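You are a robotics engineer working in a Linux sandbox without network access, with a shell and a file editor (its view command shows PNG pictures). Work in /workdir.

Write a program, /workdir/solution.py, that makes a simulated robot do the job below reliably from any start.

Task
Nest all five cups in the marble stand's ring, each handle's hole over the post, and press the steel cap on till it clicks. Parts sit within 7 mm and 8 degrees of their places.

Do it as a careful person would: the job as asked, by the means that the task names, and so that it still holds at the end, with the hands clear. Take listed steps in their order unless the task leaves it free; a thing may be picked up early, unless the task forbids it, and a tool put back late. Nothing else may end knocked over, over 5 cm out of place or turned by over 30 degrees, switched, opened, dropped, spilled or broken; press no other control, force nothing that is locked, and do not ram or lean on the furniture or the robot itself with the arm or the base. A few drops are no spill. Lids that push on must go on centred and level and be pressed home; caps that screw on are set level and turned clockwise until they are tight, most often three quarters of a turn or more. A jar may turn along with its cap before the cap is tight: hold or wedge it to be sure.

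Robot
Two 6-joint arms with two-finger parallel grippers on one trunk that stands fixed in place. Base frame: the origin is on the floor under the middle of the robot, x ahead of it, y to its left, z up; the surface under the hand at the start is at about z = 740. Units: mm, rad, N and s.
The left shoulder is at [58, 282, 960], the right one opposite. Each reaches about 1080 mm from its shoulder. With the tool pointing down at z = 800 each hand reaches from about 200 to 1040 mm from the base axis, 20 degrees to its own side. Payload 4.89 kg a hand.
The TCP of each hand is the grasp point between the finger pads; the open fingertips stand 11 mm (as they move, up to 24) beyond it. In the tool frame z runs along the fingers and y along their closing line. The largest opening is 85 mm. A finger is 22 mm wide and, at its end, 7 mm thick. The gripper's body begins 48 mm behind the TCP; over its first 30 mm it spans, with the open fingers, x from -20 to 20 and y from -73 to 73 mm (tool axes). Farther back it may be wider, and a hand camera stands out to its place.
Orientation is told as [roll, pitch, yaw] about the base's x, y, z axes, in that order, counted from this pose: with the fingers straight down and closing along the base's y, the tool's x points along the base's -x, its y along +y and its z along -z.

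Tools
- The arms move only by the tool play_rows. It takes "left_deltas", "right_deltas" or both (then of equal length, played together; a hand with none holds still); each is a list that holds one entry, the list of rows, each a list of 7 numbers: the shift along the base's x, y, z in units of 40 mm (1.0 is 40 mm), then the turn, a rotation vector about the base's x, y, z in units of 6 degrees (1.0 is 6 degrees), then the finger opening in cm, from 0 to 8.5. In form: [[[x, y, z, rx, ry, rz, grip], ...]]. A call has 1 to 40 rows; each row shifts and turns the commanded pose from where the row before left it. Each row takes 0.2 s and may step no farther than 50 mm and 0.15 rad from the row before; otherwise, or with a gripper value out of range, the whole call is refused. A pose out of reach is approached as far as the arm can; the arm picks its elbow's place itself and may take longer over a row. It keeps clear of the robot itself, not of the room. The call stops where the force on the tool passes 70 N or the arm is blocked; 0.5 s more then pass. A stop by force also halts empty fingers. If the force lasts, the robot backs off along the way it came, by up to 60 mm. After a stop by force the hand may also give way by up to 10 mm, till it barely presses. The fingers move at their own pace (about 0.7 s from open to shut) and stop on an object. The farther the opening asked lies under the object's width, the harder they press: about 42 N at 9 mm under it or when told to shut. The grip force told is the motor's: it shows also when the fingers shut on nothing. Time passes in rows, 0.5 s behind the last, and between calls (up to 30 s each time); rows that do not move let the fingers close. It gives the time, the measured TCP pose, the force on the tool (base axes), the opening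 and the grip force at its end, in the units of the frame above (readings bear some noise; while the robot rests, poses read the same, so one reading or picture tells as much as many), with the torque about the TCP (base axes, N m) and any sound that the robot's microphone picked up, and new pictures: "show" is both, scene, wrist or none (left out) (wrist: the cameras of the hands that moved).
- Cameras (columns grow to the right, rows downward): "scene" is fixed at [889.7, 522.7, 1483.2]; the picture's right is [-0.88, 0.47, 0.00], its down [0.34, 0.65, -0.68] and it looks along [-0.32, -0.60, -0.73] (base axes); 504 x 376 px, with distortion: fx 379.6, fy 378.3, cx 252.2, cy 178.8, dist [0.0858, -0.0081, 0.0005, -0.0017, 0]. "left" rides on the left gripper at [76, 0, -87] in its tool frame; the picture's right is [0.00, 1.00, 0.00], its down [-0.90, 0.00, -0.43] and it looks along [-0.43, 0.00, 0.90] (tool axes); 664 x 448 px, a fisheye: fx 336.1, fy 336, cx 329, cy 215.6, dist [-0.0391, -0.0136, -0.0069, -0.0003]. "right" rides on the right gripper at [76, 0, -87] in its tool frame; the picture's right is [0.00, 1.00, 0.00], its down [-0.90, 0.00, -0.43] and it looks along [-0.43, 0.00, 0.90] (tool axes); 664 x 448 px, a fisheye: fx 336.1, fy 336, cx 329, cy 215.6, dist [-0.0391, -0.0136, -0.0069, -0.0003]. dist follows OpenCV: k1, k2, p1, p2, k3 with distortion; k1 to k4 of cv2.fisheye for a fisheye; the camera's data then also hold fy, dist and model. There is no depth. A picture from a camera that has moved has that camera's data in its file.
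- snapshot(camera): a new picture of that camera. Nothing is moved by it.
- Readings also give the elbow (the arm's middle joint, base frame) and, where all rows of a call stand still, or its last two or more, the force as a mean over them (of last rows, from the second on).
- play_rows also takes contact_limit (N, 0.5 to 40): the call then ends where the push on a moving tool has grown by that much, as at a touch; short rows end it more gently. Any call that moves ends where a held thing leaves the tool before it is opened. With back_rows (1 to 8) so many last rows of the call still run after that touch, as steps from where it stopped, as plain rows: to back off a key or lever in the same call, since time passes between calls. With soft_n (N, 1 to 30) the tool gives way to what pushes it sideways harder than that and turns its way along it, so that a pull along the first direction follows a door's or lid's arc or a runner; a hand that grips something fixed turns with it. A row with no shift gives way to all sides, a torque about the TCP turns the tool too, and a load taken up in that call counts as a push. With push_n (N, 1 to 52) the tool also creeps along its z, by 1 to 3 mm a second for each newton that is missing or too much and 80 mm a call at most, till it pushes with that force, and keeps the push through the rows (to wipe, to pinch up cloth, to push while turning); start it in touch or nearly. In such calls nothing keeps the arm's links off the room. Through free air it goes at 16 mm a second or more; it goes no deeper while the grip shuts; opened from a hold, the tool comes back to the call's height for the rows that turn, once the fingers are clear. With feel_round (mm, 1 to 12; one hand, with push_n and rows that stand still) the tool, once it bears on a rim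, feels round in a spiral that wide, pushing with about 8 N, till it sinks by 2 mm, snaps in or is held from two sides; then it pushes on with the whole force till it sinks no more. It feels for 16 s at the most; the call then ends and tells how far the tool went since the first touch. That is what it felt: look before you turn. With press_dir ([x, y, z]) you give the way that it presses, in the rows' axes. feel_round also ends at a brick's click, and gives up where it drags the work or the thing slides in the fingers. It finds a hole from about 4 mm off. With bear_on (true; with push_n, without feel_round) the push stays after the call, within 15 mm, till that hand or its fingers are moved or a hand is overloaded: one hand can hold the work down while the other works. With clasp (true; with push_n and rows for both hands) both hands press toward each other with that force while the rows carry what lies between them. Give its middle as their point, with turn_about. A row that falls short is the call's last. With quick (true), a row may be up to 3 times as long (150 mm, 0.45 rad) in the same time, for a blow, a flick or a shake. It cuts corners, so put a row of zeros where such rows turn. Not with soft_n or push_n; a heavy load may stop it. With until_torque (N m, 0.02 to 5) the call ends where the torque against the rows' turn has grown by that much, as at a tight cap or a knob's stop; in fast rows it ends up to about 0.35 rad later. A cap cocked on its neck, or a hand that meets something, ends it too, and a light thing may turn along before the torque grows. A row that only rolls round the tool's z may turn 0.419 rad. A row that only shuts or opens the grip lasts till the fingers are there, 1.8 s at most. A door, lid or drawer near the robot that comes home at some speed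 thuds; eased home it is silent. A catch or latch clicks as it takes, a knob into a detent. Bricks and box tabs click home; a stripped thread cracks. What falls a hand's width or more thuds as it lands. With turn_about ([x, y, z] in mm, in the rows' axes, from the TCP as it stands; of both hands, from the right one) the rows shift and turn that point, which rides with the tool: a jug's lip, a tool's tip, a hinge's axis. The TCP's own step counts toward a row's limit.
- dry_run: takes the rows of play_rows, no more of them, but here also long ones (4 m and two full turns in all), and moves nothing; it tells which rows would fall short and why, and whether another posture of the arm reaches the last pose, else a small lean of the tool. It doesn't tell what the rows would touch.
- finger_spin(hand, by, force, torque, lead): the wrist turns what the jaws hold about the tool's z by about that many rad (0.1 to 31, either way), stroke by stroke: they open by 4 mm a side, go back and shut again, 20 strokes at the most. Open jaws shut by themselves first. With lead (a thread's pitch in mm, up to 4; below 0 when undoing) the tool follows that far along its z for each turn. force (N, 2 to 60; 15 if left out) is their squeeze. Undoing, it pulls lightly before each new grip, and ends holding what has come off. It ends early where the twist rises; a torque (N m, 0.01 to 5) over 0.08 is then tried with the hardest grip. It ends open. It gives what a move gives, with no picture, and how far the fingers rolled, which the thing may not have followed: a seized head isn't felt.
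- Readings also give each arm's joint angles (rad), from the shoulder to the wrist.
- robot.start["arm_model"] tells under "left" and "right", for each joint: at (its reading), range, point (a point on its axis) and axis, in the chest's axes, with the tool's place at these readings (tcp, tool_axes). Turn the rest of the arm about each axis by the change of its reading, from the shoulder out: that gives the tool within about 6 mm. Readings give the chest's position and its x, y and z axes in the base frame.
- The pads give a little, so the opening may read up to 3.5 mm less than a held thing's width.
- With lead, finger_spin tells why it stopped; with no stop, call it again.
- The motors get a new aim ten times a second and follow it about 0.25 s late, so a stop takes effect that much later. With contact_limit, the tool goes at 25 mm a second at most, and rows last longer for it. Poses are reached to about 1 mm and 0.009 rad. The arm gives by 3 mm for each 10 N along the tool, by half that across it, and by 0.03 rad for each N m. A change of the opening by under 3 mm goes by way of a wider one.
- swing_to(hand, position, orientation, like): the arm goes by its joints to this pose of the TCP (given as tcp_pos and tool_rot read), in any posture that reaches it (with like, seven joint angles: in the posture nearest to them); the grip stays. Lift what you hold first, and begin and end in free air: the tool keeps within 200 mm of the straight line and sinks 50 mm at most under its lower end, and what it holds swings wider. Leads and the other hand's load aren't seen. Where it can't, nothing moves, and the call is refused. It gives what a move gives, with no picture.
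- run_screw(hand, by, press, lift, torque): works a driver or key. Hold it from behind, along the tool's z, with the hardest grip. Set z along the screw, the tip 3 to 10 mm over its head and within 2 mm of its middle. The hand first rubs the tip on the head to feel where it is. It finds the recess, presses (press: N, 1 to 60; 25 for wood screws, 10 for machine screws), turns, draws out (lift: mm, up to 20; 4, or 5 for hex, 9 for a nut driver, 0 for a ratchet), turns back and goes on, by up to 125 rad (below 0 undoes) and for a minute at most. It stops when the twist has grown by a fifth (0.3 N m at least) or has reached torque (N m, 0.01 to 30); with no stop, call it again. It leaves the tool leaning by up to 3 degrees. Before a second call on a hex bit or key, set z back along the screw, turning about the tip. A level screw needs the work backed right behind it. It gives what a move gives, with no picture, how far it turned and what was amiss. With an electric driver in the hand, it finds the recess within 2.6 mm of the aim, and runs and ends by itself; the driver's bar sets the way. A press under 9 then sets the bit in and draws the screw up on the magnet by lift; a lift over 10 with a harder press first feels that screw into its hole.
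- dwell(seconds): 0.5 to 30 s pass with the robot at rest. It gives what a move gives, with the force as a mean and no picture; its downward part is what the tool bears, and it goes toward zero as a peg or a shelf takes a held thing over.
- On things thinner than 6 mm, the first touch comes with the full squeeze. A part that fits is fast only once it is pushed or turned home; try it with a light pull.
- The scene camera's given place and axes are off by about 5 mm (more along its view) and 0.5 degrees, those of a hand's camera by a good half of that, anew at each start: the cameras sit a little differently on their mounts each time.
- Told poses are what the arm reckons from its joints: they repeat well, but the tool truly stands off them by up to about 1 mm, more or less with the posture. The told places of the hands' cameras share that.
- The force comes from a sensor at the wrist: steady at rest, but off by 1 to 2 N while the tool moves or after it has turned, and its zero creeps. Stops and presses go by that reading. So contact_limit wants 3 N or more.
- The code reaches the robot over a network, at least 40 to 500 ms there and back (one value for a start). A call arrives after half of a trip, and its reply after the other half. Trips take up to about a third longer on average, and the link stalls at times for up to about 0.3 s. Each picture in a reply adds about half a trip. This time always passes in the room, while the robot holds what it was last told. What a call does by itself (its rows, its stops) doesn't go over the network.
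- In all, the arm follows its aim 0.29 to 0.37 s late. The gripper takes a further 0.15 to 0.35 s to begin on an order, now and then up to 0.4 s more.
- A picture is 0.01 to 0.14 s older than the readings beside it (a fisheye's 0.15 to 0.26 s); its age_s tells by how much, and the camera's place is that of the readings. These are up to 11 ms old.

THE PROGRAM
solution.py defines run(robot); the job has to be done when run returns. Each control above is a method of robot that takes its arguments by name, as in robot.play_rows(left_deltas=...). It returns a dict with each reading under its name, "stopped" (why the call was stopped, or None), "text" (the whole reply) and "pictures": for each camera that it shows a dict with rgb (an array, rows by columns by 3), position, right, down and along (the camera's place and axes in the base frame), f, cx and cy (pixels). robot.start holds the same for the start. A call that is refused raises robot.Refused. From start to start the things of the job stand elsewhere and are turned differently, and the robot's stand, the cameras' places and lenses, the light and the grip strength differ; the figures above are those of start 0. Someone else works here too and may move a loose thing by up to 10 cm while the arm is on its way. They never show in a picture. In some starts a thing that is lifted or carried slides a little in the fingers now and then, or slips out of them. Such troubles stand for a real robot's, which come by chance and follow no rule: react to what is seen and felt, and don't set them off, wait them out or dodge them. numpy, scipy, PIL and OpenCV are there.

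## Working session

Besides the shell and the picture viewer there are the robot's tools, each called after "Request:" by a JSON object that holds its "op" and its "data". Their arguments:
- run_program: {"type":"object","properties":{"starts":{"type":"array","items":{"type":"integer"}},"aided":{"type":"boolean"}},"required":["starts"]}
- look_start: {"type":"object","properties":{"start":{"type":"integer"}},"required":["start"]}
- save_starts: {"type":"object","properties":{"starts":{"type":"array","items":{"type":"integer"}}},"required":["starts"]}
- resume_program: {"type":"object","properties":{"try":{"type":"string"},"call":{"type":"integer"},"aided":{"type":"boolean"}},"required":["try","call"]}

Start 0 reads:
time: 0.0
left_tcp_pos: [692.2, 276.2, 997.8]
left_tool_rot: [0.0, 0.0, 0.0]
left_ft_force: [0.0, 0.0, 0.0]
left_ft_torque: [0.0, 0.0, 0.0]
left_gripper_width: 85.3
left_gripper_force: 0.0
left_joint angles: [0.016, 0.384, 0.0, 1.482, 1.868, 1.571, 0.016]
left_elbow: [219.0, 410.0, 1353.8]
right_tcp_pos: [533.8, -302.5, 1016.8]
right_tool_rot: [0.0, 0.0, 0.0]
right_ft_force: [0.0, 0.0, 0.0]
right_ft_torque: [0.0, 0.0, 0.0]
right_gripper_width: 85.3
right_gripper_force: 0.1
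right_joint angles: [-0.035, -0.003, 0.0, 1.902, 1.899, 1.571, -0.035]
right_elbow: [59.0, -412.9, 1385.0]
chest position: [0.1, 0.1, 960.1]
chest axes: [[1.0, 0.0, 0.0], [0.0, 1.0, 0.0], [0.0, 0.0, 1.0]]
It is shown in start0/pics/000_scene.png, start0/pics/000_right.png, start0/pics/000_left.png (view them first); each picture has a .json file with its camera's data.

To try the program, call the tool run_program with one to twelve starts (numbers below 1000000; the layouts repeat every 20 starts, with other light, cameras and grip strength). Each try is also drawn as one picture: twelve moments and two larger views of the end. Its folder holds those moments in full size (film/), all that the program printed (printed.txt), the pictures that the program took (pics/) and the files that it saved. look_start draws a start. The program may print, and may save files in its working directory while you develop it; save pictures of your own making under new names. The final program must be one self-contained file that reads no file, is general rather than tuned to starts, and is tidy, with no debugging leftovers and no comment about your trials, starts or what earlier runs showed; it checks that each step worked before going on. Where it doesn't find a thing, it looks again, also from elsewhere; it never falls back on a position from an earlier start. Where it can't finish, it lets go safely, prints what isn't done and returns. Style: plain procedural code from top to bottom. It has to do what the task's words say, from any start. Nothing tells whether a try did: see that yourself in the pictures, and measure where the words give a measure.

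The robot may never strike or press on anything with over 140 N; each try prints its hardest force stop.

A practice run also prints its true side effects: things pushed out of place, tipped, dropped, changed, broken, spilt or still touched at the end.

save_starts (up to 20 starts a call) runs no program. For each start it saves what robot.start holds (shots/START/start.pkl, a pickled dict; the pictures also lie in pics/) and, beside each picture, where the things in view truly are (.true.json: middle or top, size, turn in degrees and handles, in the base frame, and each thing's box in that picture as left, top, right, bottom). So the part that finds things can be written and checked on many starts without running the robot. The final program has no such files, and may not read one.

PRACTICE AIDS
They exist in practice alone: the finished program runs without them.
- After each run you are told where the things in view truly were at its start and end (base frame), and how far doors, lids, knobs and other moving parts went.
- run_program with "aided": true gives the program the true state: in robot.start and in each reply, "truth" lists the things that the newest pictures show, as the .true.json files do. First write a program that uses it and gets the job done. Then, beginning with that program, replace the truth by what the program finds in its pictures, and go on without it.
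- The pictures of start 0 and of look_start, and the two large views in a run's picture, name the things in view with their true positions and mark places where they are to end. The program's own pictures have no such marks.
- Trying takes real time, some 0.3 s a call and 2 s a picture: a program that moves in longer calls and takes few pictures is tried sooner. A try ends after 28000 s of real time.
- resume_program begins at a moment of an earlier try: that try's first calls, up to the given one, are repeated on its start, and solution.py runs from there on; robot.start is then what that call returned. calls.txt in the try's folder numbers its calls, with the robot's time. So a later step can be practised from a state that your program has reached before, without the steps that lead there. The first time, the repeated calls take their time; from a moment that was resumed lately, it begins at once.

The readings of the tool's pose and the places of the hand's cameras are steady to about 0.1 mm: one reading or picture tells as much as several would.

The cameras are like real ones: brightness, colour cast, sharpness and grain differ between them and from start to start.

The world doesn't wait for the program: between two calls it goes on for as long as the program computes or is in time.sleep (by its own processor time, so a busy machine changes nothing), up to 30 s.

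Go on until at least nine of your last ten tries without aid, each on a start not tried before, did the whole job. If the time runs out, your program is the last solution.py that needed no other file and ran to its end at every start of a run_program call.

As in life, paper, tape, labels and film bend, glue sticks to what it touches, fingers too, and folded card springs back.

```bash
cd /workdir; ls -laR . | head -50; cat start0/pics/*.json; nproc; python3 -c "import cv2, numpy, scipy, sys; print(cv2.__version__, numpy.__version__, scipy.__version__, sys.version)"
```

```text
.:
total 16
drwxr-xr-x  4 agent agent 4096 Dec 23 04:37 .
drwxr-xr-x 22 root  root  4096 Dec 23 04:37 ..
drwxr-xr-x  2 agent agent 4096 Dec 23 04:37 pics
drwxr-xr-x  3 agent agent 4096 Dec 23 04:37 start0

./pics:
total 8
drwxr-xr-x 2 agent agent 4096 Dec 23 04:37 .
drwxr-xr-x 4 agent agent 4096 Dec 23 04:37 ..

./start0:
total 12
drwxr-xr-x 3 agent agent 4096 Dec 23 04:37 .
drwxr-xr-x 4 agent agent 4096 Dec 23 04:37 ..
drwxr-xr-x 2 agent agent 4096 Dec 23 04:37 pics

./start0/pics:
total 1068
drwxr-xr-x 2 agent agent   4096 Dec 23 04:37 .
drwxr-xr-x 3 agent agent   4096 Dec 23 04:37 ..
-rw-r--r-- 1 agent agent    271 Jan  1  1970 000_left.json
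-rw-r--r-- 1 agent agent 370824 Jan  1  1970 000_left.png
-rw-r--r-- 1 agent agent    269 Jan  1  1970 000_right.json
-rw-r--r-- 1 agent agent 366493 Jan  1  1970 000_right.png
-rw-r--r-- 1 agent agent    275 Jan  1  1970 000_scene.json
-rw-r--r-- 1 agent agent 331514 Jan  1  1970 000_scene.png
{"position": [615.4, 276.5, 1084.8], "right": [-0.002, 1.0, 0.0008], "down": [0.9028, 0.0015, 0.4301], "along": [0.4301, 0.0016, -0.9028], "f": 336.1, "cx": 329.0, "cy": 215.6, "fy": 336.0, "dist": [-0.0391, -0.0136, -0.0069, -0.0003], "model": "fisheye", "age_s": 0.247}{"position": [458.2, -302.1, 1103.0], "right": [-0.0032, 1.0, 0.0005], "down": [0.9029, 0.0027, 0.43], "along": [0.43, 0.0018, -0.9029], "f": 336.1, "cx": 329.0, "cy": 215.6, "fy": 336.0, "dist": [-0.0391, -0.0136, -0.0069, -0.0003], "model": "fisheye", "age_s": 0.202}{"position": [889.7, 522.7, 1483.2], "right": [-0.8845, 0.4666, 0.0], "down": [0.3407, 0.6459, -0.6832], "along": [-0.3188, -0.6042, -0.7303], "f": 379.6, "cx": 252.2, "cy": 178.8, "fy": 378.3, "dist": [0.0858, -0.0081, 0.0005, -0.0017, 0], "model": "radial", "age_s": 0.086}2
4.12.0 2.3.5 1.16.1 3.13.15 (main, Aug  5 2026, 12:25:43) [GCC 15.3.0]
```

View /workdir/start0/pics/000_scene.png

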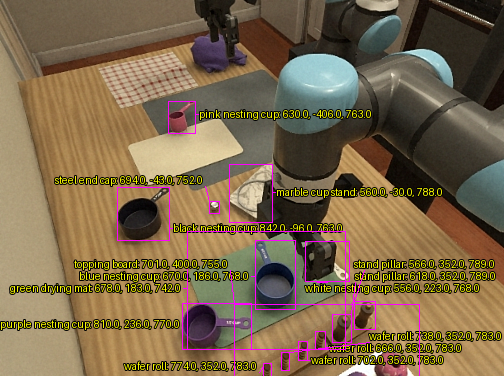

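View /workdir/start0/pics/000_right.png

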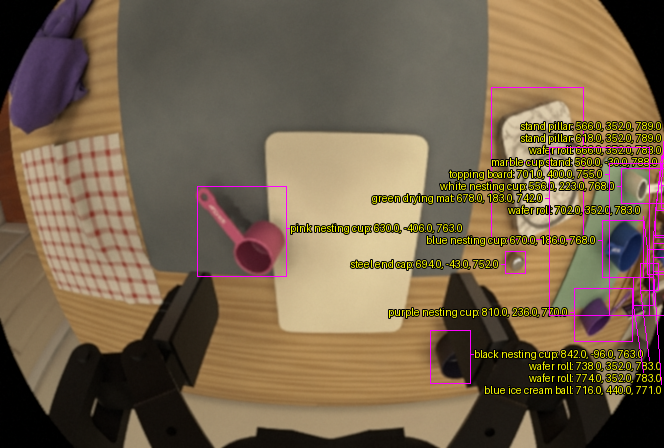

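View /workdir/start0/pics/000_left.png

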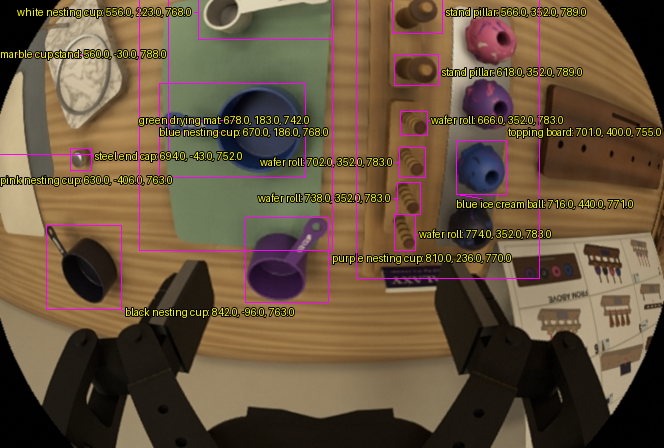

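Request:
{"op": "save_starts", "data": {"starts": [0,1,2,3,4,5,6,7,8,9,10,11,12,13,14,15,16,17,18,19]}}

```text
shots/0: start.pkl, pics/000_scene.true.json, pics/000_right.true.json, pics/000_left.true.json
shots/1: start.pkl, pics/000_scene.true.json, pics/000_right.true.json, pics/000_left.true.json
shots/2: start.pkl, pics/000_scene.true.json, pics/000_right.true.json, pics/000_left.true.json
shots/3: start.pkl, pics/000_scene.true.json, pics/000_right.true.json, pics/000_left.true.json
shots/4: start.pkl, pics/000_scene.true.json, pics/000_right.true.json, pics/000_left.true.json
shots/5: start.pkl, pics/000_scene.true.json, pics/000_right.true.json, pics/000_left.true.json
shots/6: start.pkl, pics/000_scene.true.json, pics/000_right.true.json, pics/000_left.true.json
shots/7: start.pkl, pics/000_scene.true.json, pics/000_right.true.json, pics/000_left.true.json
shots/8: start.pkl, pics/000_scene.true.json, pics/000_right.true.json, pics/000_left.true.json
shots/9: start.pkl, pics/000_scene.true.json, pics/000_right.true.json, pics/000_left.true.json
shots/10: start.pkl, pics/000_scene.true.json, pics/000_right.true.json, pics/000_left.true.json
shots/11: start.pkl, pics/000_scene.true.json, pics/000_right.true.json, pics/000_left.true.json
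shots/12: start.pkl, pics/000_scene.true.json, pics/000_right.true.json, pics/000_left.true.json
shots/13: start.pkl, pics/000_scene.true.json, pics/000_right.true.json, pics/000_left.true.json
shots/14: start.pkl, pics/000_scene.true.json, pics/000_right.true.json, pics/000_left.true.json
shots/15: start.pkl, pics/000_scene.true.json, pics/000_right.true.json, pics/000_left.true.json
shots/16: start.pkl, pics/000_scene.true.json, pics/000_right.true.json, pics/000_left.true.json
shots/17: start.pkl, pics/000_scene.true.json, pics/000_right.true.json, pics/000_left.true.json
shots/18: start.pkl, pics/000_scene.true.json, pics/000_right.true.json, pics/000_left.true.json
shots/19: start.pkl, pics/000_scene.true.json, pics/000_right.true.json, pics/000_left.true.json
```

```bash
cd /workdir; ls shots/0 shots/0/pics; cat shots/0/pics/000_scene.true.json; python3 -c "
import pickle
d=pickle.load(open('shots/0/start.pkl','rb'))
for k,v in d.items():
    if k=='pictures':
        for c,p in v.items(): print(c,{a:(b if a!='rgb' else b.shape) for a,b in p.items()})
    else: print(k,v)
"
```

```text
shots/0:
pics
start.pkl

shots/0/pics:
000_left.json
000_left.png
000_left.true.json
000_right.json
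000_right.png
000_right.true.json
000_scene.json
000_scene.png
000_scene.true.json
{"time_s": 0.0, "things": [{"name": "marble cup stand", "centre": [560.0, -30.0, 788.0], "size": [170.0, 112.0, 95.0], "yaw": -157.0, "tilt": 0, "foot_top_z": [740.0, 835.0], "box": [229, 164, 272, 222]}, {"name": "black nesting cup", "centre": [842.0, -96.0, 763.0], "size": [142.0, 91.0, 46.0], "yaw": -153.0, "tilt": 0, "foot_top_z": [740.0, 786.0], "box": [117, 187, 169, 240]}, {"name": "blue nesting cup", "centre": [670.0, 186.0, 768.0], "size": [136.0, 80.0, 46.0], "yaw": -99.0, "tilt": 0, "foot_top_z": [745.0, 791.0], "box": [255, 240, 295, 309]}, {"name": "purple nesting cup", "centre": [810.0, 236.0, 770.0], "size": [129.0, 66.0, 46.0], "yaw": 147.0, "tilt": 7, "foot_top_z": [738.0, 802.0], "box": [182, 303, 251, 349]}, {"name": "pink nesting cup", "centre": [630.0, -406.0, 763.0], "size": [120.0, 49.0, 46.0], "yaw": -144.0, "tilt": 11, "foot_top_z": [730.0, 796.0], "box": [168, 101, 195, 133]}, {"name": "white nesting cup", "centre": [556.0, 223.0, 768.0], "size": [114.0, 36.0, 46.0], "yaw": 97.0, "tilt": 0, "foot_top_z": [745.0, 791.0], "box": [305, 241, 349, 281]}, {"name": "steel end cap", "centre": [694.0, -43.0, 752.0], "size": [24.0, 24.0, 24.0], "yaw": -50.0, "tilt": 0, "foot_top_z": [740.0, 764.0], "box": [209, 201, 219, 213]}, {"name": "wafer roll", "centre": [702.0, 352.0, 783.0], "size": [11.0, 11.0, 75.0], "yaw": -90.0, "tilt": 0, "foot_top_z": [746.0, 821.0], "box": [298, 341, 307, 360]}, {"name": "wafer roll", "centre": [666.0, 352.0, 783.0], "size": [11.0, 11.0, 75.0], "yaw": -90.0, "tilt": 0, "foot_top_z": [746.0, 821.0], "box": [315, 331, 325, 349]}, {"name": "wafer roll", "centre": [738.0, 352.0, 783.0], "size": [11.0, 11.0, 75.0], "yaw": -90.0, "tilt": 0, "foot_top_z":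 [746.0, 821.0], "box": [281, 352, 289, 370]}, {"name": "stand pillar", "centre": [618.0, 352.0, 789.0], "size": [22.0, 22.0, 84.0], "yaw": -90.0, "tilt": 0, "foot_top_z": [747.0, 831.0], "box": [332, 314, 351, 342]}, {"name": "wafer roll", "centre": [774.0, 352.0, 783.0], "size": [11.0, 11.0, 75.0], "yaw": -90.0, "tilt": 0, "foot_top_z": [746.0, 821.0], "box": [263, 363, 271, 377]}, {"name": "stand pillar", "centre": [566.0, 352.0, 789.0], "size": [22.0, 22.0, 84.0], "yaw": -90.0, "tilt": 0, "foot_top_z": [747.0, 831.0], "box": [354, 301, 375, 329]}, {"name": "green drying mat", "centre": [678.0, 183.0, 742.0], "size": [180.0, 290.0, 5.0], "yaw": -93.0, "tilt": 0, "foot_top_z": [740.0, 745.0], "box": [187, 231, 345, 349]}, {"name": "topping board", "centre": [701.0, 400.0, 755.0], "size": [164.0, 330.0, 30.0], "yaw": -90.0, "tilt": 0, "foot_top_z": [740.0, 770.0], "box": [234, 304, 419, 379]}, {"name": "blue ice cream ball", "centre": [716.0, 440.0, 771.0], "size": [54.0, 54.0, 45.0], "yaw": -90.0, "tilt": 0, "foot_top_z": [749.0, 794.0]}]}stopped None
text time: 0.0
left_tcp_pos: [692.2, 276.2, 997.8]
left_tool_rot: [0.0, 0.0, 0.0]
left_ft_force: [0.0, 0.0, 0.0]
left_ft_torque: [0.0, 0.0, 0.0]
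left_gripper_width: 85.3
left_gripper_force: 0.0
left_joint angles: [0.016, 0.384, 0.0, 1.482, 1.868, 1.571, 0.016]
left_elbow: [219.0, 410.0, 1353.8]
right_tcp_pos: [533.8, -302.5, 1016.8]
right_tool_rot: [0.0, 0.0, 0.0]
right_ft_force: [0.0, 0.0, 0.0]
right_ft_torque: [0.0, 0.0, 0.0]
right_gripper_width: 85.3
right_gripper_force: 0.1
right_joint angles: [-0.035, -0.003, 0.0, 1.902, 1.899, 1.571, -0.035]
right_elbow: [59.0, -412.9, 1385.0]
chest position: [0.1, 0.1, 960.1]
chest axes: [[1.0, 0.0, 0.0], [0.0, 1.0, 0.0], [0.0, 0.0, 1.0]]
time 0.0
left_tcp_pos [692.2, 276.2, 997.8]
left_tool_rot [0.0, 0.0, 0.0]
left_ft_force [0.0, 0.0, 0.0]
left_ft_torque [0.0, 0.0, 0.0]
left_gripper_width 85.3
left_gripper_force 0.0
left_joint angles [0.016, 0.384, 0.0, 1.482, 1.868, 1.571, 0.016]
left_elbow [219.0, 410.0, 1353.8]
right_tcp_pos [533.8, -302.5, 1016.8]
right_tool_rot [0.0, 0.0, 0.0]
right_ft_force [0.0, 0.0, 0.0]
right_ft_torque [0.0, 0.0, 0.0]
right_gripper_width 85.3
right_gripper_force 0.1
right_joint angles [-0.035, -0.003, 0.0, 1.902, 1.899, 1.571, -0.035]
right_elbow [59.0, -412.9, 1385.0]
chest position [0.1, 0.1, 960.1]
chest axes [[1.0, 0.0, 0.0], [0.0, 1.0, 0.0], [0.0, 0.0, 1.0]]
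scene {'position': array([ 889.7,  522.7, 1483.2]), 'right': array([-0.8845,  0.4666,  0.    ]), 'down': array([ 0.3407,  0.6459, -0.6832]), 'along': array([-0.3188, -0.6042, -0.7303]), 'f': 379.6, 'cx': 252.2, 'cy': 178.8, 'fy': 378.3, 'dist': array([ 0.0858, -0.0081,  0.0005, -0.0017,  0.    ]), 'model': 'radial', 'age_s': 0.086, 'rgb': (376, 504, 3)}
right {'position': array([ 458.2, -302.1, 1103. ]), 'right': array([-3.2e-03,  1.0e+00,  5.0e-04]), 'down': array([0.9029, 0.0027, 0.43  ]), 'along': array([ 0.43  ,  0.0018, -0.9029]), 'f': 336.1, 'cx': 329.0, 'cy': 215.6, 'fy': 336.0, 'dist': array([-0.0391, -0.0136, -0.0069, -0.0003]), 'model': 'fisheye', 'age_s': 0.202, 'rgb': (448, 664, 3)}
left {'position': array([ 615.4,  276.5, 1084.8]), 'right': array([-2.e-03,  1.e+00,  8.e-04]), 'down': array([0.9028, 0.0015, 0.4301]), 'along': array([ 0.4301,  0.0016, -0.9028]), 'f': 336.1, 'cx': 329.0, 'cy': 215.6, 'fy': 336.0, 'dist': array([-0.0391, -0.0136, -0.0069, -0.0003]), 'model': 'fisheye', 'age_s': 0.247, 'rgb': (448, 664, 3)}
arm_model {'left': {'at': [0.01571, 0.38432, 0.0, 1.48266, 1.86715, 1.5708, 0.01571], 'range': [[-2.96706, 2.96706], [-1.65806, 1.95477], [0.0, 0.0], [0.03491, 2.86234], [-1.15192, 4.76475], [-2.96706, 2.96706], [-3.05433, 3.05433]], 'point': [[60.0, 420.0, 0.0], [57.8, 282.0, 0.0], [57.8, 282.0, 0.0], [219.2, 410.5, 394.0], [594.1, 404.6, 279.6], [592.1, 277.6, 279.6], [692.1, 276.0, 179.7]], 'axis': [[0.0, 0.0, -1.0], [0.0157, 0.9999, 0.0], [0.0, 0.0, 0.0], [0.0157, 0.9999, 0.0], [-0.0157, -0.9999, 0.0], [0.9999, -0.0157, 0.0002], [-0.0002, -0.0001, 1.0]], 'slides': [False, False, False, False, False, False, False], 'tcp': [692.1, 276.0, 37.6], 'tool_axes': [[-1.0, 0.0001, -0.0002], [0.0001, 1.0, 0.0001], [0.0002, 0.0001, -1.0]]}, 'right': {'at':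 [-0.03491, -0.00384, 0.0, 1.90189, 1.89839, 1.5708, -0.0356], 'range': [[-2.96706, 2.96706], [-1.65806, 1.95477], [0.0, 0.0], [0.03491, 2.86234], [-1.15192, 4.76475], [-2.96706, 2.96706], [-3.05433, 3.05433]], 'point': [[60.0, -420.0, 0.0], [64.8, -282.1, 0.0], [64.8, -282.1, 0.0], [58.6, -413.0, 425.0], [429.6, -425.9, 299.0], [434.0, -299.0, 299.0], [534.0, -302.5, 199.0]], 'axis': [[0.0, 0.0, 1.0], [0.0349, 0.9994, 0.0], [0.0, 0.0, 0.0], [0.0349, 0.9994, 0.0], [-0.0349, -0.9994, 0.0], [-0.9994, 0.0349, -0.0002], [0.0002, -0.0001, -1.0]], 'slides': [False, False, False, False, False, False, False], 'tcp': [534.0, -302.5, 56.9], 'tool_axes': [[-1.0, -0.0006, -0.0002], [-0.0006, 1.0, -0.0001], [0.0002, -0.0001, -1.0]]}}
```

```bash
cd /workdir; cat > lst.py <<'E'
import json,pickle,sys
for s in range(20):
    d=pickle.load(open(f'shots/{s}/start.pkl','rb'))
    T={}
    for c in ['scene','left','right']:
        for t in json.load(open(f'shots/{s}/pics/000_{c}.true.json'))['things']:
            T[(t['name'],tuple(t['centre']))]=t
    print('==',s,d['left_tcp_pos'],d['right_tcp_pos'],d['left_tool_rot'],d['right_tool_rot'],d['pictures']['scene']['position'],d['chest position'])
    oth=[]
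    for k,t in T.items():
        if 'cup' in k[0] or 'cap' in k[0] or 'mat' in k[0]:
            print('  ',t['name'],t['centre'],t['size'],t['yaw'],t['tilt'],t['foot_top_z'],{a:b for a,b in t.items() if a not in('name','centre','size','yaw','tilt','foot_top_z','box')} or '')
        else: oth.append((t['name'],[int(x) for x in t['centre']]))
    print('   other',[o for o in oth if 'wafer' not in o[0] and 'pillar' not in o[0]])
E
python3 lst.py
```

```text
== 0 [692.2, 276.2, 997.8] [533.8, -302.5, 1016.8] [0.0, 0.0, 0.0] [0.0, 0.0, 0.0] [ 889.7  522.7 1483.2] [0.1, 0.1, 960.1]
   marble cup stand [560.0, -30.0, 788.0] [170.0, 112.0, 95.0] -157.0 0 [740.0, 835.0] 
   black nesting cup [842.0, -96.0, 763.0] [142.0, 91.0, 46.0] -153.0 0 [740.0, 786.0] 
   blue nesting cup [670.0, 186.0, 768.0] [136.0, 80.0, 46.0] -99.0 0 [745.0, 791.0] 
   purple nesting cup [810.0, 236.0, 770.0] [129.0, 66.0, 46.0] 147.0 7 [738.0, 802.0] 
   pink nesting cup [630.0, -406.0, 763.0] [120.0, 49.0, 46.0] -144.0 11 [730.0, 796.0] 
   white nesting cup [556.0, 223.0, 768.0] [114.0, 36.0, 46.0] 97.0 0 [745.0, 791.0] 
   steel end cap [694.0, -43.0, 752.0] [24.0, 24.0, 24.0] -50.0 0 [740.0, 764.0] 
   green drying mat [678.0, 183.0, 742.0] [180.0, 290.0, 5.0] -93.0 0 [740.0, 745.0] 
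   other [('topping board', [701, 400, 755]), ('blue ice cream ball', [716, 440, 771])]
== 1 [621.6, 306.8, 1021.4] [616.2, -245.3, 1067.4] [0.0, 0.0, 0.0] [0.0, 0.002, 0.002] [ 905.8 -492.  1632.8] [-0.0, 0.1, 960.1]
   marble cup stand [841.0, 22.0, 788.0] [170.0, 112.0, 95.0] 88.0 0 [740.0, 835.0] 
   black nesting cup [845.0, -200.0, 767.0] [142.0, 91.0, 46.0] 88.0 5 [739.0, 795.0] 
   blue nesting cup [696.0, 236.0, 768.0] [136.0, 80.0, 46.0] -101.0 0 [745.0, 791.0] 
   purple nesting cup [845.0, 200.0, 768.0] [129.0, 66.0, 46.0] -21.0 0 [745.0, 791.0] 
   pink nesting cup [780.0, -337.0, 768.0] [120.0, 49.0, 46.0] -38.0 0 [745.0, 791.0] 
   white nesting cup [420.0, 231.0, 763.0] [114.0, 36.0, 46.0] -107.0 0 [740.0, 786.0] 
   steel end cap [554.0, 66.0, 752.0] [24.0, 24.0, 24.0] 152.0 0 [740.0, 764.0] 
   green drying mat [704.0, 233.0, 742.0] [180.0, 290.0, 5.0] -95.0 0 [740.0, 745.0] 
   other [('purple ice cream ball', [646, 490, 771]), ('pink ice cream ball', [576, 490, 771])]
== 2 [591.5, 216.7, 1086.6] [554.2, -259.8, 1083.2] [0.0, 0.0, 0.0] [0.0, 0.0, 0.0] [ 957.7 -546.  1479.7] [0.1, -0.0, 960.0]
   marble cup stand [730.0, 53.0, 788.0] [170.0, 112.0, 95.0] -87.0 0 [740.0, 835.0] 
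   black nesting cup [892.0, -134.0, 768.0] [142.0, 91.0, 46.0] 6.0 0 [745.0, 791.0] 
   blue nesting cup [904.0, 75.0, 763.0] [136.0, 80.0, 46.0] -68.0 0 [740.0, 786.0] 
   purple nesting cup [915.0, 282.0, 763.0] [129.0, 66.0, 46.0] -26.0 8 [731.0, 796.0] 
   pink nesting cup [738.0, -120.0, 768.0] [120.0, 49.0, 46.0] 112.0 0 [745.0, 791.0] 
   white nesting cup [703.0, 173.0, 754.0] [114.0, 36.0, 46.0] 9.0 90 [731.0, 778.0] 
   steel end cap [619.0, 94.0, 752.0] [24.0, 24.0, 24.0] 19.0 0 [740.0, 764.0] 
   green drying mat [733.0, 287.0, 742.0] [180.0, 290.0, 5.0] -89.0 0 [740.0, 745.0] 
   cream drying mat [754.0, -188.0, 742.0] [180.0, 290.0, 5.0] -69.0 0 [740.0, 745.0] 
   other []
== 3 [606.4, 182.8, 1034.5] [516.6, -217.5, 1068.8] [0.0, -0.002, 0.0] [0.0, -0.002, 0.002] [-142.1  919.9 1561.6] [-0.0, -0.1, 960.0]
   marble cup stand [633.0, 17.0, 788.0] [170.0, 112.0, 95.0] -90.0 0 [740.0, 835.0] 
   black nesting cup [742.0, -277.0, 768.0] [142.0, 91.0, 46.0] -117.0 0 [745.0, 791.0] 
   blue nesting cup [782.0, 21.0, 763.0] [136.0, 80.0, 46.0] -92.0 0 [740.0, 786.0] 
   purple nesting cup [715.0, 313.0, 768.0] [129.0, 66.0, 46.0] 134.0 0 [745.0, 791.0] 
   pink nesting cup [456.0, 94.0, 763.0] [120.0, 49.0, 46.0] 156.0 0 [740.0, 786.0] 
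   white nesting cup [522.0, 302.0, 750.0] [114.0, 36.0, 46.0] 87.0 34 [699.0, 801.0] 
   steel end cap [542.0, -198.0, 757.0] [24.0, 24.0, 24.0] 48.0 0 [745.0, 769.0] 
   green drying mat [679.0, 295.0, 742.0] [180.0, 290.0, 5.0] -85.0 0 [740.0, 745.0] 
   cream drying mat [679.0, -192.0, 742.0] [180.0, 290.0, 5.0] -95.0 0 [740.0, 745.0] 
   other [('topping board', [651, 500, 755])]
== 4 [642.7, 159.5, 1018.0] [502.1, -249.5, 1060.9] [0.0, 0.0, 0.0] [0.002, -0.002, -0.002] [ 764.   804.8 1348. ] [0.0, -0.1, 960.0]
   marble cup stand [717.0, -2.0, 788.0] [170.0, 112.0, 95.0] -74.0 0 [740.0, 835.0] 
   black nesting cup [824.0, -222.0, 768.0] [142.0, 91.0, 46.0] 19.0 0 [745.0, 791.0] 
   blue nesting cup [883.0, 81.0, 763.0] [136.0, 80.0, 46.0] 1.0 0 [740.0, 786.0] 
   purple nesting cup [534.0, 280.0, 768.0] [129.0, 66.0, 46.0] 76.0 0 [745.0, 791.0] 
   pink nesting cup [529.0, 3.0, 763.0] [120.0, 49.0, 46.0] 164.0 0 [740.0, 786.0] 
   white nesting cup [604.0, 252.0, 768.0] [114.0, 36.0, 46.0] -99.0 0 [745.0, 791.0] 
   steel end cap [667.0, -276.0, 757.0] [24.0, 24.0, 24.0] 163.0 0 [745.0, 769.0] 
   green drying mat [637.0, 223.0, 742.0] [180.0, 290.0, 5.0] -98.0 0 [740.0, 745.0] 
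   cream drying mat [725.0, -231.0, 742.0] [180.0, 290.0, 5.0] -89.0 0 [740.0, 745.0] 
   other [('topping board', [701, 450, 755])]
== 5 [677.2, 280.0, 1038.5] [588.3, -231.7, 1077.7] [0.0, 0.0, 0.0] [0.0, 0.0, 0.0] [ 892.1 -592.1 1869.9] [-0.2, -0.1, 960.1]
   marble cup stand [844.0, 19.0, 788.0] [170.0, 112.0, 95.0] 1.0 0 [740.0, 835.0] 
   black nesting cup [523.0, -23.0, 763.0] [142.0, 91.0, 46.0] -40.0 0 [740.0, 786.0] 
   blue nesting cup [661.0, 257.0, 768.0] [136.0, 80.0, 46.0] -89.0 0 [745.0, 791.0] 
   purple nesting cup [861.0, 153.0, 764.0] [129.0, 66.0, 46.0] -11.0 6 [734.0, 793.0] 
   pink nesting cup [723.0, -208.0, 768.0] [120.0, 49.0, 46.0] -27.0 0 [745.0, 791.0] 
   white nesting cup [505.0, 285.0, 763.0] [114.0, 36.0, 46.0] 41.0 0 [740.0, 786.0] 
   steel end cap [529.0, 110.0, 752.0] [24.0, 24.0, 24.0] 41.0 0 [740.0, 764.0] 
   green drying mat [669.0, 255.0, 742.0] [180.0, 290.0, 5.0] -83.0 0 [740.0, 745.0] 
   cream drying mat [727.0, -151.0, 742.0] [180.0, 290.0, 5.0] -88.0 0 [740.0, 745.0] 
   other [('topping board', [701, 500, 755])]
== 6 [532.5, 173.5, 1090.9] [572.5, -223.8, 993.2] [0.0, -0.002, -0.002] [0.0, 0.0, 0.0] [ 828.8  483.8 1599.7] [0.1, 0.0, 960.0]
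   marble cup stand [443.0, 38.0, 788.0] [170.0, 112.0, 95.0] -71.0 0 [740.0, 835.0] 
   black nesting cup [656.0, -232.0, 768.0] [142.0, 91.0, 46.0] -174.0 0 [745.0, 791.0] 
   blue nesting cup [584.0, 242.0, 768.0] [136.0, 80.0, 46.0] -99.0 0 [745.0, 791.0] 
   purple nesting cup [712.0, 224.0, 768.0] [129.0, 66.0, 46.0] 62.0 0 [745.0, 791.0] 
   pink nesting cup [724.0, -59.0, 763.0] [120.0, 49.0, 46.0] 40.0 0 [740.0, 786.0] 
   white nesting cup [401.0, 282.0, 749.0] [114.0, 36.0, 46.0] 129.0 28 [702.0, 797.0] 
   steel end cap [439.0, -302.0, 752.0] [24.0, 24.0, 24.0] 90.0 0 [740.0, 764.0] 
   cream drying mat [643.0, -241.0, 742.0] [180.0, 290.0, 5.0] -94.0 0 [740.0, 745.0] 
   green drying mat [592.0, 240.0, 742.0] [180.0, 290.0, 5.0] -93.0 0 [740.0, 745.0] 
   other []
== 7 [532.6, 175.2, 1051.3] [588.8, -291.0, 983.3] [0.0, -0.002, 0.002] [0.0, 0.0, 0.002] [  786.9 -1083.6  1572.7] [0.0, 0.0, 959.9]
   marble cup stand [857.0, 28.0, 788.0] [170.0, 112.0, 95.0] -99.0 0 [740.0, 835.0] 
   black nesting cup [884.0, -175.0, 764.0] [142.0, 91.0, 46.0] 9.0 5 [735.0, 794.0] 
   blue nesting cup [667.0, 257.0, 768.0] [136.0, 80.0, 46.0] 89.0 0 [745.0, 791.0] 
   purple nesting cup [891.0, 230.0, 763.0] [129.0, 66.0, 46.0] -107.0 0 [740.0, 786.0] 
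   pink nesting cup [675.0, -313.0, 768.0] [120.0, 49.0, 46.0] -127.0 0 [745.0, 791.0] 
   white nesting cup [574.0, 133.0, 768.0] [114.0, 36.0, 46.0] -105.0 0 [745.0, 791.0] 
   steel end cap [431.0, -262.0, 752.0] [24.0, 24.0, 24.0] -92.0 0 [740.0, 764.0] 
   cream drying mat [715.0, -271.0, 742.0] [180.0, 290.0, 5.0] -75.0 0 [740.0, 745.0] 
   green drying mat [686.0, 243.0, 742.0] [180.0, 290.0, 5.0] -88.0 0 [740.0, 745.0] 
   other [('pink ice cream ball', [576, 490, 771])]
== 8 [551.9, 396.5, 1040.2] [551.3, -97.5, 1022.5] [0.0, 0.0, 0.0] [0.0, -0.002, -0.004] [ 795.  -535.  1484.4] [0.0, 0.1, 959.9]
   marble cup stand [838.0, 87.0, 788.0] [170.0, 112.0, 95.0] 168.0 0 [740.0, 835.0] 
   black nesting cup [441.0, 2.0, 763.0] [142.0, 91.0, 46.0] -126.0 0 [740.0, 786.0] 
   blue nesting cup [769.0, 343.0, 768.0] [136.0, 80.0, 46.0] -90.0 0 [745.0, 791.0] 
   purple nesting cup [890.0, 355.0, 768.0] [129.0, 66.0, 46.0] 101.0 0 [745.0, 791.0] 
   pink nesting cup [643.0, 131.0, 763.0] [120.0, 49.0, 46.0] -65.0 0 [740.0, 786.0] 
   white nesting cup [556.0, 317.0, 763.0] [114.0, 36.0, 46.0] -38.0 0 [740.0, 786.0] 
   steel end cap [825.0, -184.0, 757.0] [24.0, 24.0, 24.0] -62.0 0 [745.0, 769.0] 
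   cream drying mat [723.0, -176.0, 742.0] [180.0, 290.0, 5.0] -114.0 0 [740.0, 745.0] 
   green drying mat [777.0, 342.0, 742.0] [180.0, 290.0, 5.0] -84.0 0 [740.0, 745.0] 
   other [('pink ice cream ball', [626, 590, 771]), ('purple ice cream ball', [696, 590, 771])]
== 9 [627.6, 289.3, 1085.6] [510.1, -231.5, 1038.6] [0.0, 0.0, 0.0] [0.003, 0.0, -0.002] [ 303.1  703.3 1376.9] [0.2, -0.0, 960.1]
   marble cup stand [676.0, 5.0, 788.0] [170.0, 112.0, 95.0] -90.0 0 [740.0, 835.0] 
   black nesting cup [839.0, -273.0, 765.0] [142.0, 91.0, 46.0] -15.0 5 [734.0, 795.0] 
   blue nesting cup [686.0, 232.0, 768.0] [136.0, 80.0, 46.0] -94.0 0 [745.0, 791.0] 
   purple nesting cup [823.0, 111.0, 763.0] [129.0, 66.0, 46.0] -105.0 9 [729.0, 797.0] 
   pink nesting cup [516.0, -346.0, 763.0] [120.0, 49.0, 46.0] -38.0 0 [740.0, 786.0] 
   white nesting cup [477.0, 152.0, 763.0] [114.0, 36.0, 46.0] -60.0 0 [740.0, 786.0] 
   steel end cap [566.0, -111.0, 752.0] [24.0, 24.0, 24.0] -13.0 0 [740.0, 764.0] 
   cream drying mat [658.0, -259.0, 742.0] [180.0, 290.0, 5.0] -89.0 0 [740.0, 745.0] 
   green drying mat [693.0, 231.0, 742.0] [180.0, 290.0, 5.0] -88.0 0 [740.0, 745.0] 
   other [('purple ice cream ball', [646, 490, 771])]
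== 10 [537.8, 283.7, 1120.0] [635.5, -224.8, 1034.0] [0.0, 0.0, 0.0] [0.002, 0.002, 0.0] [ 905.5  556.3 1563.3] [0.0, 0.2, 959.9]
   marble cup stand [674.0, 54.0, 788.0] [170.0, 112.0, 95.0] -84.0 0 [740.0, 835.0] 
   black nesting cup [831.0, 91.0, 763.0] [142.0, 91.0, 46.0] 83.0 0 [740.0, 786.0] 
   blue nesting cup [687.0, 294.0, 768.0] [136.0, 80.0, 46.0] -98.0 0 [745.0, 791.0] 
   purple nesting cup [819.0, 261.0, 768.0] [129.0, 66.0, 46.0] 36.0 0 [745.0, 791.0] 
   pink nesting cup [499.0, -260.0, 762.0] [120.0, 49.0, 46.0] -151.0 11 [727.0, 796.0] 
   white nesting cup [545.0, 27.0, 763.0] [114.0, 36.0, 46.0] -77.0 0 [740.0, 786.0] 
   steel end cap [519.0, 143.0, 752.0] [24.0, 24.0, 24.0] -37.0 0 [740.0, 764.0] 
   cream drying mat [689.0, -237.0, 742.0] [180.0, 290.0, 5.0] -103.0 0 [740.0, 745.0] 
   green drying mat [695.0, 291.0, 742.0] [180.0, 290.0, 5.0] -92.0 0 [740.0, 745.0] 
   other [('pink ice cream ball', [576, 540, 771])]
== 11 [627.0, 413.9, 1028.9] [547.2, -120.6, 1078.5] [0.0, 0.0, 0.0] [0.0, 0.0, 0.0] [ 878.6 -691.9 1842.8] [0.1, -0.0, 959.9]
   marble cup stand [408.0, 87.0, 788.0] [170.0, 112.0, 95.0] 98.0 0 [740.0, 835.0] 
   black nesting cup [607.0, -235.0, 768.0] [142.0, 91.0, 46.0] -59.0 0 [745.0, 791.0] 
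   blue nesting cup [376.0, 280.0, 763.0] [136.0, 80.0, 46.0] 178.0 0 [740.0, 786.0] 
   purple nesting cup [742.0, 368.0, 768.0] [129.0, 66.0, 46.0] 96.0 0 [745.0, 791.0] 
   pink nesting cup [836.0, 72.0, 763.0] [120.0, 49.0, 46.0] -57.0 0 [740.0, 786.0] 
   white nesting cup [562.0, 94.0, 763.0] [114.0, 36.0, 46.0] 150.0 0 [740.0, 786.0] 
   steel end cap [623.0, 206.0, 752.0] [24.0, 24.0, 24.0] -73.0 0 [740.0, 764.0] 
   green drying mat [647.0, 347.0, 742.0] [180.0, 290.0, 5.0] -90.0 0 [740.0, 745.0] 
   other [('topping board', [651, 550, 755]), ('purple ice cream ball', [596, 590, 771])]
== 12 [553.1, 223.4, 1112.4] [567.2, -180.3, 1063.9] [-0.002, 0.0, 0.0] [0.0, 0.0, 0.0] [ 861.3  577.6 1517.5] [-0.1, -0.1, 959.9]
   marble cup stand [627.0, 56.0, 788.0] [170.0, 112.0, 95.0] -71.0 0 [740.0, 835.0] 
   black nesting cup [373.0, -82.0, 763.0] [142.0, 91.0, 46.0] 149.0 0 [740.0, 786.0] 
   blue nesting cup [580.0, 299.0, 768.0] [136.0, 80.0, 46.0] -92.0 0 [745.0, 791.0] 
   purple nesting cup [829.0, 144.0, 763.0] [129.0, 66.0, 46.0] -175.0 0 [740.0, 786.0] 
   pink nesting cup [593.0, -255.0, 770.0] [120.0, 49.0, 46.0] 102.0 7 [739.0, 801.0] 
   white nesting cup [448.0, 94.0, 763.0] [114.0, 36.0, 46.0] -165.0 0 [740.0, 786.0] 
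   steel end cap [555.0, -128.0, 757.0] [24.0, 24.0, 24.0] 145.0 0 [745.0, 769.0] 
   cream drying mat [636.0, -180.0, 742.0] [180.0, 290.0, 5.0] -90.0 0 [740.0, 745.0] 
   green drying mat [588.0, 298.0, 742.0] [180.0, 290.0, 5.0] -86.0 0 [740.0, 745.0] 
   other []
== 13 [535.8, 280.5, 1014.6] [533.7, -171.0, 1089.0] [0.0, -0.002, 0.0] [0.0, 0.0, 0.0] [ 822.   568.4 1637.6] [-0.2, 0.0, 959.8]
   marble cup stand [655.0, 76.0, 788.0] [170.0, 112.0, 95.0] 19.0 0 [740.0, 835.0] 
   black nesting cup [804.0, -177.0, 768.0] [142.0, 91.0, 46.0] 168.0 0 [745.0, 791.0] 
   blue nesting cup [834.0, 85.0, 763.0] [136.0, 80.0, 46.0] -83.0 0 [740.0, 786.0] 
   purple nesting cup [925.0, 315.0, 764.0] [129.0, 66.0, 46.0] -38.0 6 [734.0, 793.0] 
   pink nesting cup [557.0, -158.0, 768.0] [120.0, 49.0, 46.0] -99.0 0 [745.0, 791.0] 
   white nesting cup [533.0, 281.0, 759.0] [114.0, 36.0, 46.0] -179.0 9 [727.0, 791.0] 
   steel end cap [475.0, 66.0, 752.0] [24.0, 24.0, 24.0] -69.0 0 [740.0, 764.0] 
   green drying mat [734.0, 324.0, 742.0] [180.0, 290.0, 5.0] -86.0 0 [740.0, 745.0] 
   cream drying mat [691.0, -141.0, 742.0] [180.0, 290.0, 5.0] -87.0 0 [740.0, 745.0] 
   other [('pink ice cream ball', [576, 590, 771])]
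== 14 [518.3, 214.4, 1106.7] [683.5, -414.2, 1049.1] [0.0, 0.0, 0.0] [0.0, 0.0, 0.0] [ 200.  -699.9 1379.5] [-0.1, 0.2, 960.1]
   marble cup stand [652.0, -44.0, 788.0] [170.0, 112.0, 95.0] -77.0 0 [740.0, 835.0] 
   black nesting cup [730.0, -349.0, 769.0] [142.0, 91.0, 46.0] 103.0 6 [738.0, 800.0] 
   blue nesting cup [582.0, 158.0, 768.0] [136.0, 80.0, 46.0] 96.0 0 [745.0, 791.0] 
   purple nesting cup [768.0, 159.0, 768.0] [129.0, 66.0, 46.0] -132.0 6 [738.0, 798.0] 
   pink nesting cup [832.0, -78.0, 763.0] [120.0, 49.0, 46.0] -50.0 0 [740.0, 786.0] 
   white nesting cup [489.0, -15.0, 763.0] [114.0, 36.0, 46.0] -132.0 0 [740.0, 786.0] 
   steel end cap [625.0, -239.0, 757.0] [24.0, 24.0, 24.0] 29.0 0 [745.0, 769.0] 
   cream drying mat [599.0, -310.0, 742.0] [180.0, 290.0, 5.0] -108.0 0 [740.0, 745.0] 
   green drying mat [624.0, 176.0, 742.0] [180.0, 290.0, 5.0] -86.0 0 [740.0, 745.0] 
   other [('pink ice cream ball', [526, 440, 771])]
== 15 [673.6, 285.5, 998.9] [661.5, -353.4, 985.1] [0.0, 0.0, 0.0] [0.0, 0.0, 0.0] [ 914.3  461.2 1614.2] [0.0, -0.0, 960.0]
   marble cup stand [674.0, -9.0, 788.0] [170.0, 112.0, 95.0] 36.0 0 [740.0, 835.0] 
   black nesting cup [799.0, -320.0, 768.0] [142.0, 91.0, 46.0] -99.0 0 [745.0, 791.0] 
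   blue nesting cup [793.0, 279.0, 768.0] [136.0, 80.0, 46.0] -174.0 0 [745.0, 791.0] 
   purple nesting cup [882.0, 116.0, 764.0] [129.0, 66.0, 46.0] -56.0 6 [735.0, 794.0] 
   pink nesting cup [577.0, -314.0, 768.0] [120.0, 49.0, 46.0] 29.0 0 [745.0, 791.0] 
   white nesting cup [498.0, -10.0, 763.0] [114.0, 36.0, 46.0] -172.0 0 [740.0, 786.0] 
   steel end cap [842.0, -67.0, 752.0] [24.0, 24.0, 24.0] -89.0 0 [740.0, 764.0] 
   cream drying mat [685.0, -246.0, 742.0] [180.0, 290.0, 5.0] -83.0 0 [740.0, 745.0] 
   green drying mat [701.0, 219.0, 742.0] [180.0, 290.0, 5.0] -91.0 0 [740.0, 745.0] 
   other [('topping board', [701, 450, 755])]
== 16 [606.0, 113.3, 1070.5] [652.6, -447.3, 1084.1] [0.0, 0.0, 0.0] [0.0, 0.0, 0.002] [ 910.1  432.  1460.5] [-0.1, 0.0, 960.1]
   marble cup stand [840.0, -91.0, 788.0] [170.0, 112.0, 95.0] 96.0 0 [740.0, 835.0] 
   black nesting cup [563.0, -134.0, 763.0] [142.0, 91.0, 46.0] -79.0 0 [740.0, 786.0] 
   blue nesting cup [737.0, 130.0, 768.0] [136.0, 80.0, 46.0] -93.0 0 [745.0, 791.0] 
   purple nesting cup [849.0, 105.0, 768.0] [129.0, 66.0, 46.0] 104.0 0 [745.0, 791.0] 
   pink nesting cup [707.0, -143.0, 763.0] [120.0, 49.0, 46.0] 66.0 0 [740.0, 786.0] 
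   white nesting cup [598.0, 39.0, 768.0] [114.0, 36.0, 46.0] 172.0 0 [745.0, 791.0] 
   steel end cap [568.0, -344.0, 752.0] [24.0, 24.0, 24.0] 145.0 0 [740.0, 764.0] 
   green drying mat [745.0, 128.0, 742.0] [180.0, 290.0, 5.0] -87.0 0 [740.0, 745.0] 
   cream drying mat [734.0, -360.0, 742.0] [180.0, 290.0, 5.0] -100.0 0 [740.0, 745.0] 
   other [('pink ice cream ball', [626, 390, 771])]
== 17 [588.7, 76.0, 1005.9] [428.5, -447.1, 998.1] [-0.002, 0.0, 0.001] [0.0, 0.0, 0.0] [ 862.1 -669.1 1475.1] [0.1, -0.0, 960.1]
   marble cup stand [511.0, -98.0, 788.0] [170.0, 112.0, 95.0] -145.0 0 [740.0, 835.0] 
   black nesting cup [718.0, -272.0, 768.0] [142.0, 91.0, 46.0] -145.0 0 [745.0, 791.0] 
   blue nesting cup [773.0, -74.0, 763.0] [136.0, 80.0, 46.0] -117.0 0 [740.0, 786.0] 
   purple nesting cup [754.0, 184.0, 767.0] [129.0, 66.0, 46.0] -103.0 7 [739.0, 794.0] 
   pink nesting cup [550.0, -358.0, 771.0] [120.0, 49.0, 46.0] 91.0 8 [739.0, 803.0] 
   white nesting cup [585.0, 229.0, 768.0] [114.0, 36.0, 46.0] 7.0 0 [745.0, 791.0] 
   steel end cap [463.0, -348.0, 751.0] [24.0, 24.0, 24.0] 131.0 78 [734.0, 768.0] 
   green drying mat [599.0, 194.0, 742.0] [180.0, 290.0, 5.0] -97.0 0 [740.0, 745.0] 
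   cream drying mat [629.0, -295.0, 742.0] [180.0, 290.0, 5.0] -96.0 0 [740.0, 745.0] 
   other [('purple t-shirt', [339, -707, 771])]
== 18 [714.5, 303.0, 1003.1] [569.1, -263.6, 1010.5] [0.0, 0.0, 0.0] [-0.002, 0.0, 0.002] [ 828.1 -568.9 1595.3] [0.0, -0.1, 960.0]
   marble cup stand [596.0, 56.0, 788.0] [170.0, 112.0, 95.0] -19.0 0 [740.0, 835.0] 
   black nesting cup [872.0, -206.0, 768.0] [142.0, 91.0, 46.0] 119.0 0 [745.0, 791.0] 
   blue nesting cup [861.0, 328.0, 768.0] [136.0, 80.0, 46.0] -177.0 0 [745.0, 791.0] 
   purple nesting cup [775.0, 66.0, 763.0] [129.0, 66.0, 46.0] -112.0 0 [740.0, 786.0] 
   pink nesting cup [650.0, -221.0, 768.0] [120.0, 49.0, 46.0] -69.0 0 [745.0, 791.0] 
   white nesting cup [454.0, 297.0, 763.0] [114.0, 36.0, 46.0] 132.0 0 [740.0, 786.0] 
   steel end cap [556.0, -64.0, 752.0] [24.0, 24.0, 24.0] -26.0 0 [740.0, 764.0] 
   green drying mat [816.0, 259.0, 742.0] [180.0, 290.0, 5.0] -97.0 0 [740.0, 745.0] 
   other [('topping board', [751, 500, 755]), ('purple ice cream ball', [696, 540, 771])]
== 19 [543.4, 137.6, 1020.6] [543.2, -399.8, 1035.4] [0.0, 0.0, 0.0] [-0.002, -0.002, 0.002] [ 850.2  516.  1513.5] [-0.1, 0.1, 959.9]
   marble cup stand [555.0, -10.0, 788.0] [170.0, 112.0, 95.0] 177.0 0 [740.0, 835.0] 
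   black nesting cup [845.0, -212.0, 767.0] [142.0, 91.0, 46.0] 112.0 4 [738.0, 796.0] 
   blue nesting cup [810.0, -3.0, 763.0] [136.0, 80.0, 46.0] 109.0 0 [740.0, 786.0] 
   purple nesting cup [908.0, 158.0, 763.0] [129.0, 66.0, 46.0] 39.0 0 [740.0, 786.0] 
   pink nesting cup [487.0, -194.0, 762.0] [120.0, 49.0, 46.0] -157.0 6 [732.0, 791.0] 
   white nesting cup [564.0, 160.0, 768.0] [114.0, 36.0, 46.0] -121.0 0 [745.0, 791.0] 
   steel end cap [673.0, -255.0, 757.0] [24.0, 24.0, 24.0] -46.0 0 [745.0, 769.0] 
   green drying mat [693.0, 221.0, 742.0] [180.0, 290.0, 5.0] -90.0 0 [740.0, 745.0] 
   cream drying mat [683.0, -229.0, 742.0] [180.0, 290.0, 5.0] -102.0 0 [740.0, 745.0] 
   other [('checked dishcloth', [651, -650, 742]), ('purple t-shirt', [389, -657, 771])]
```

```bash
cd /workdir; python3 -c "
import cv2,numpy as np
for k in range(2):
  ims=[cv2.imread(f'shots/{s}/pics/000_scene.png') for s in range(k*10,k*10+10)]
  ims+= [np.zeros_like(ims[0])]*2
  cv2.imwrite(f'pics/sc{k}.png',np.vstack([np.hstack(ims[i*3:i*3+3]) for i in range(4)]))
"
```

```text
(no output)
```

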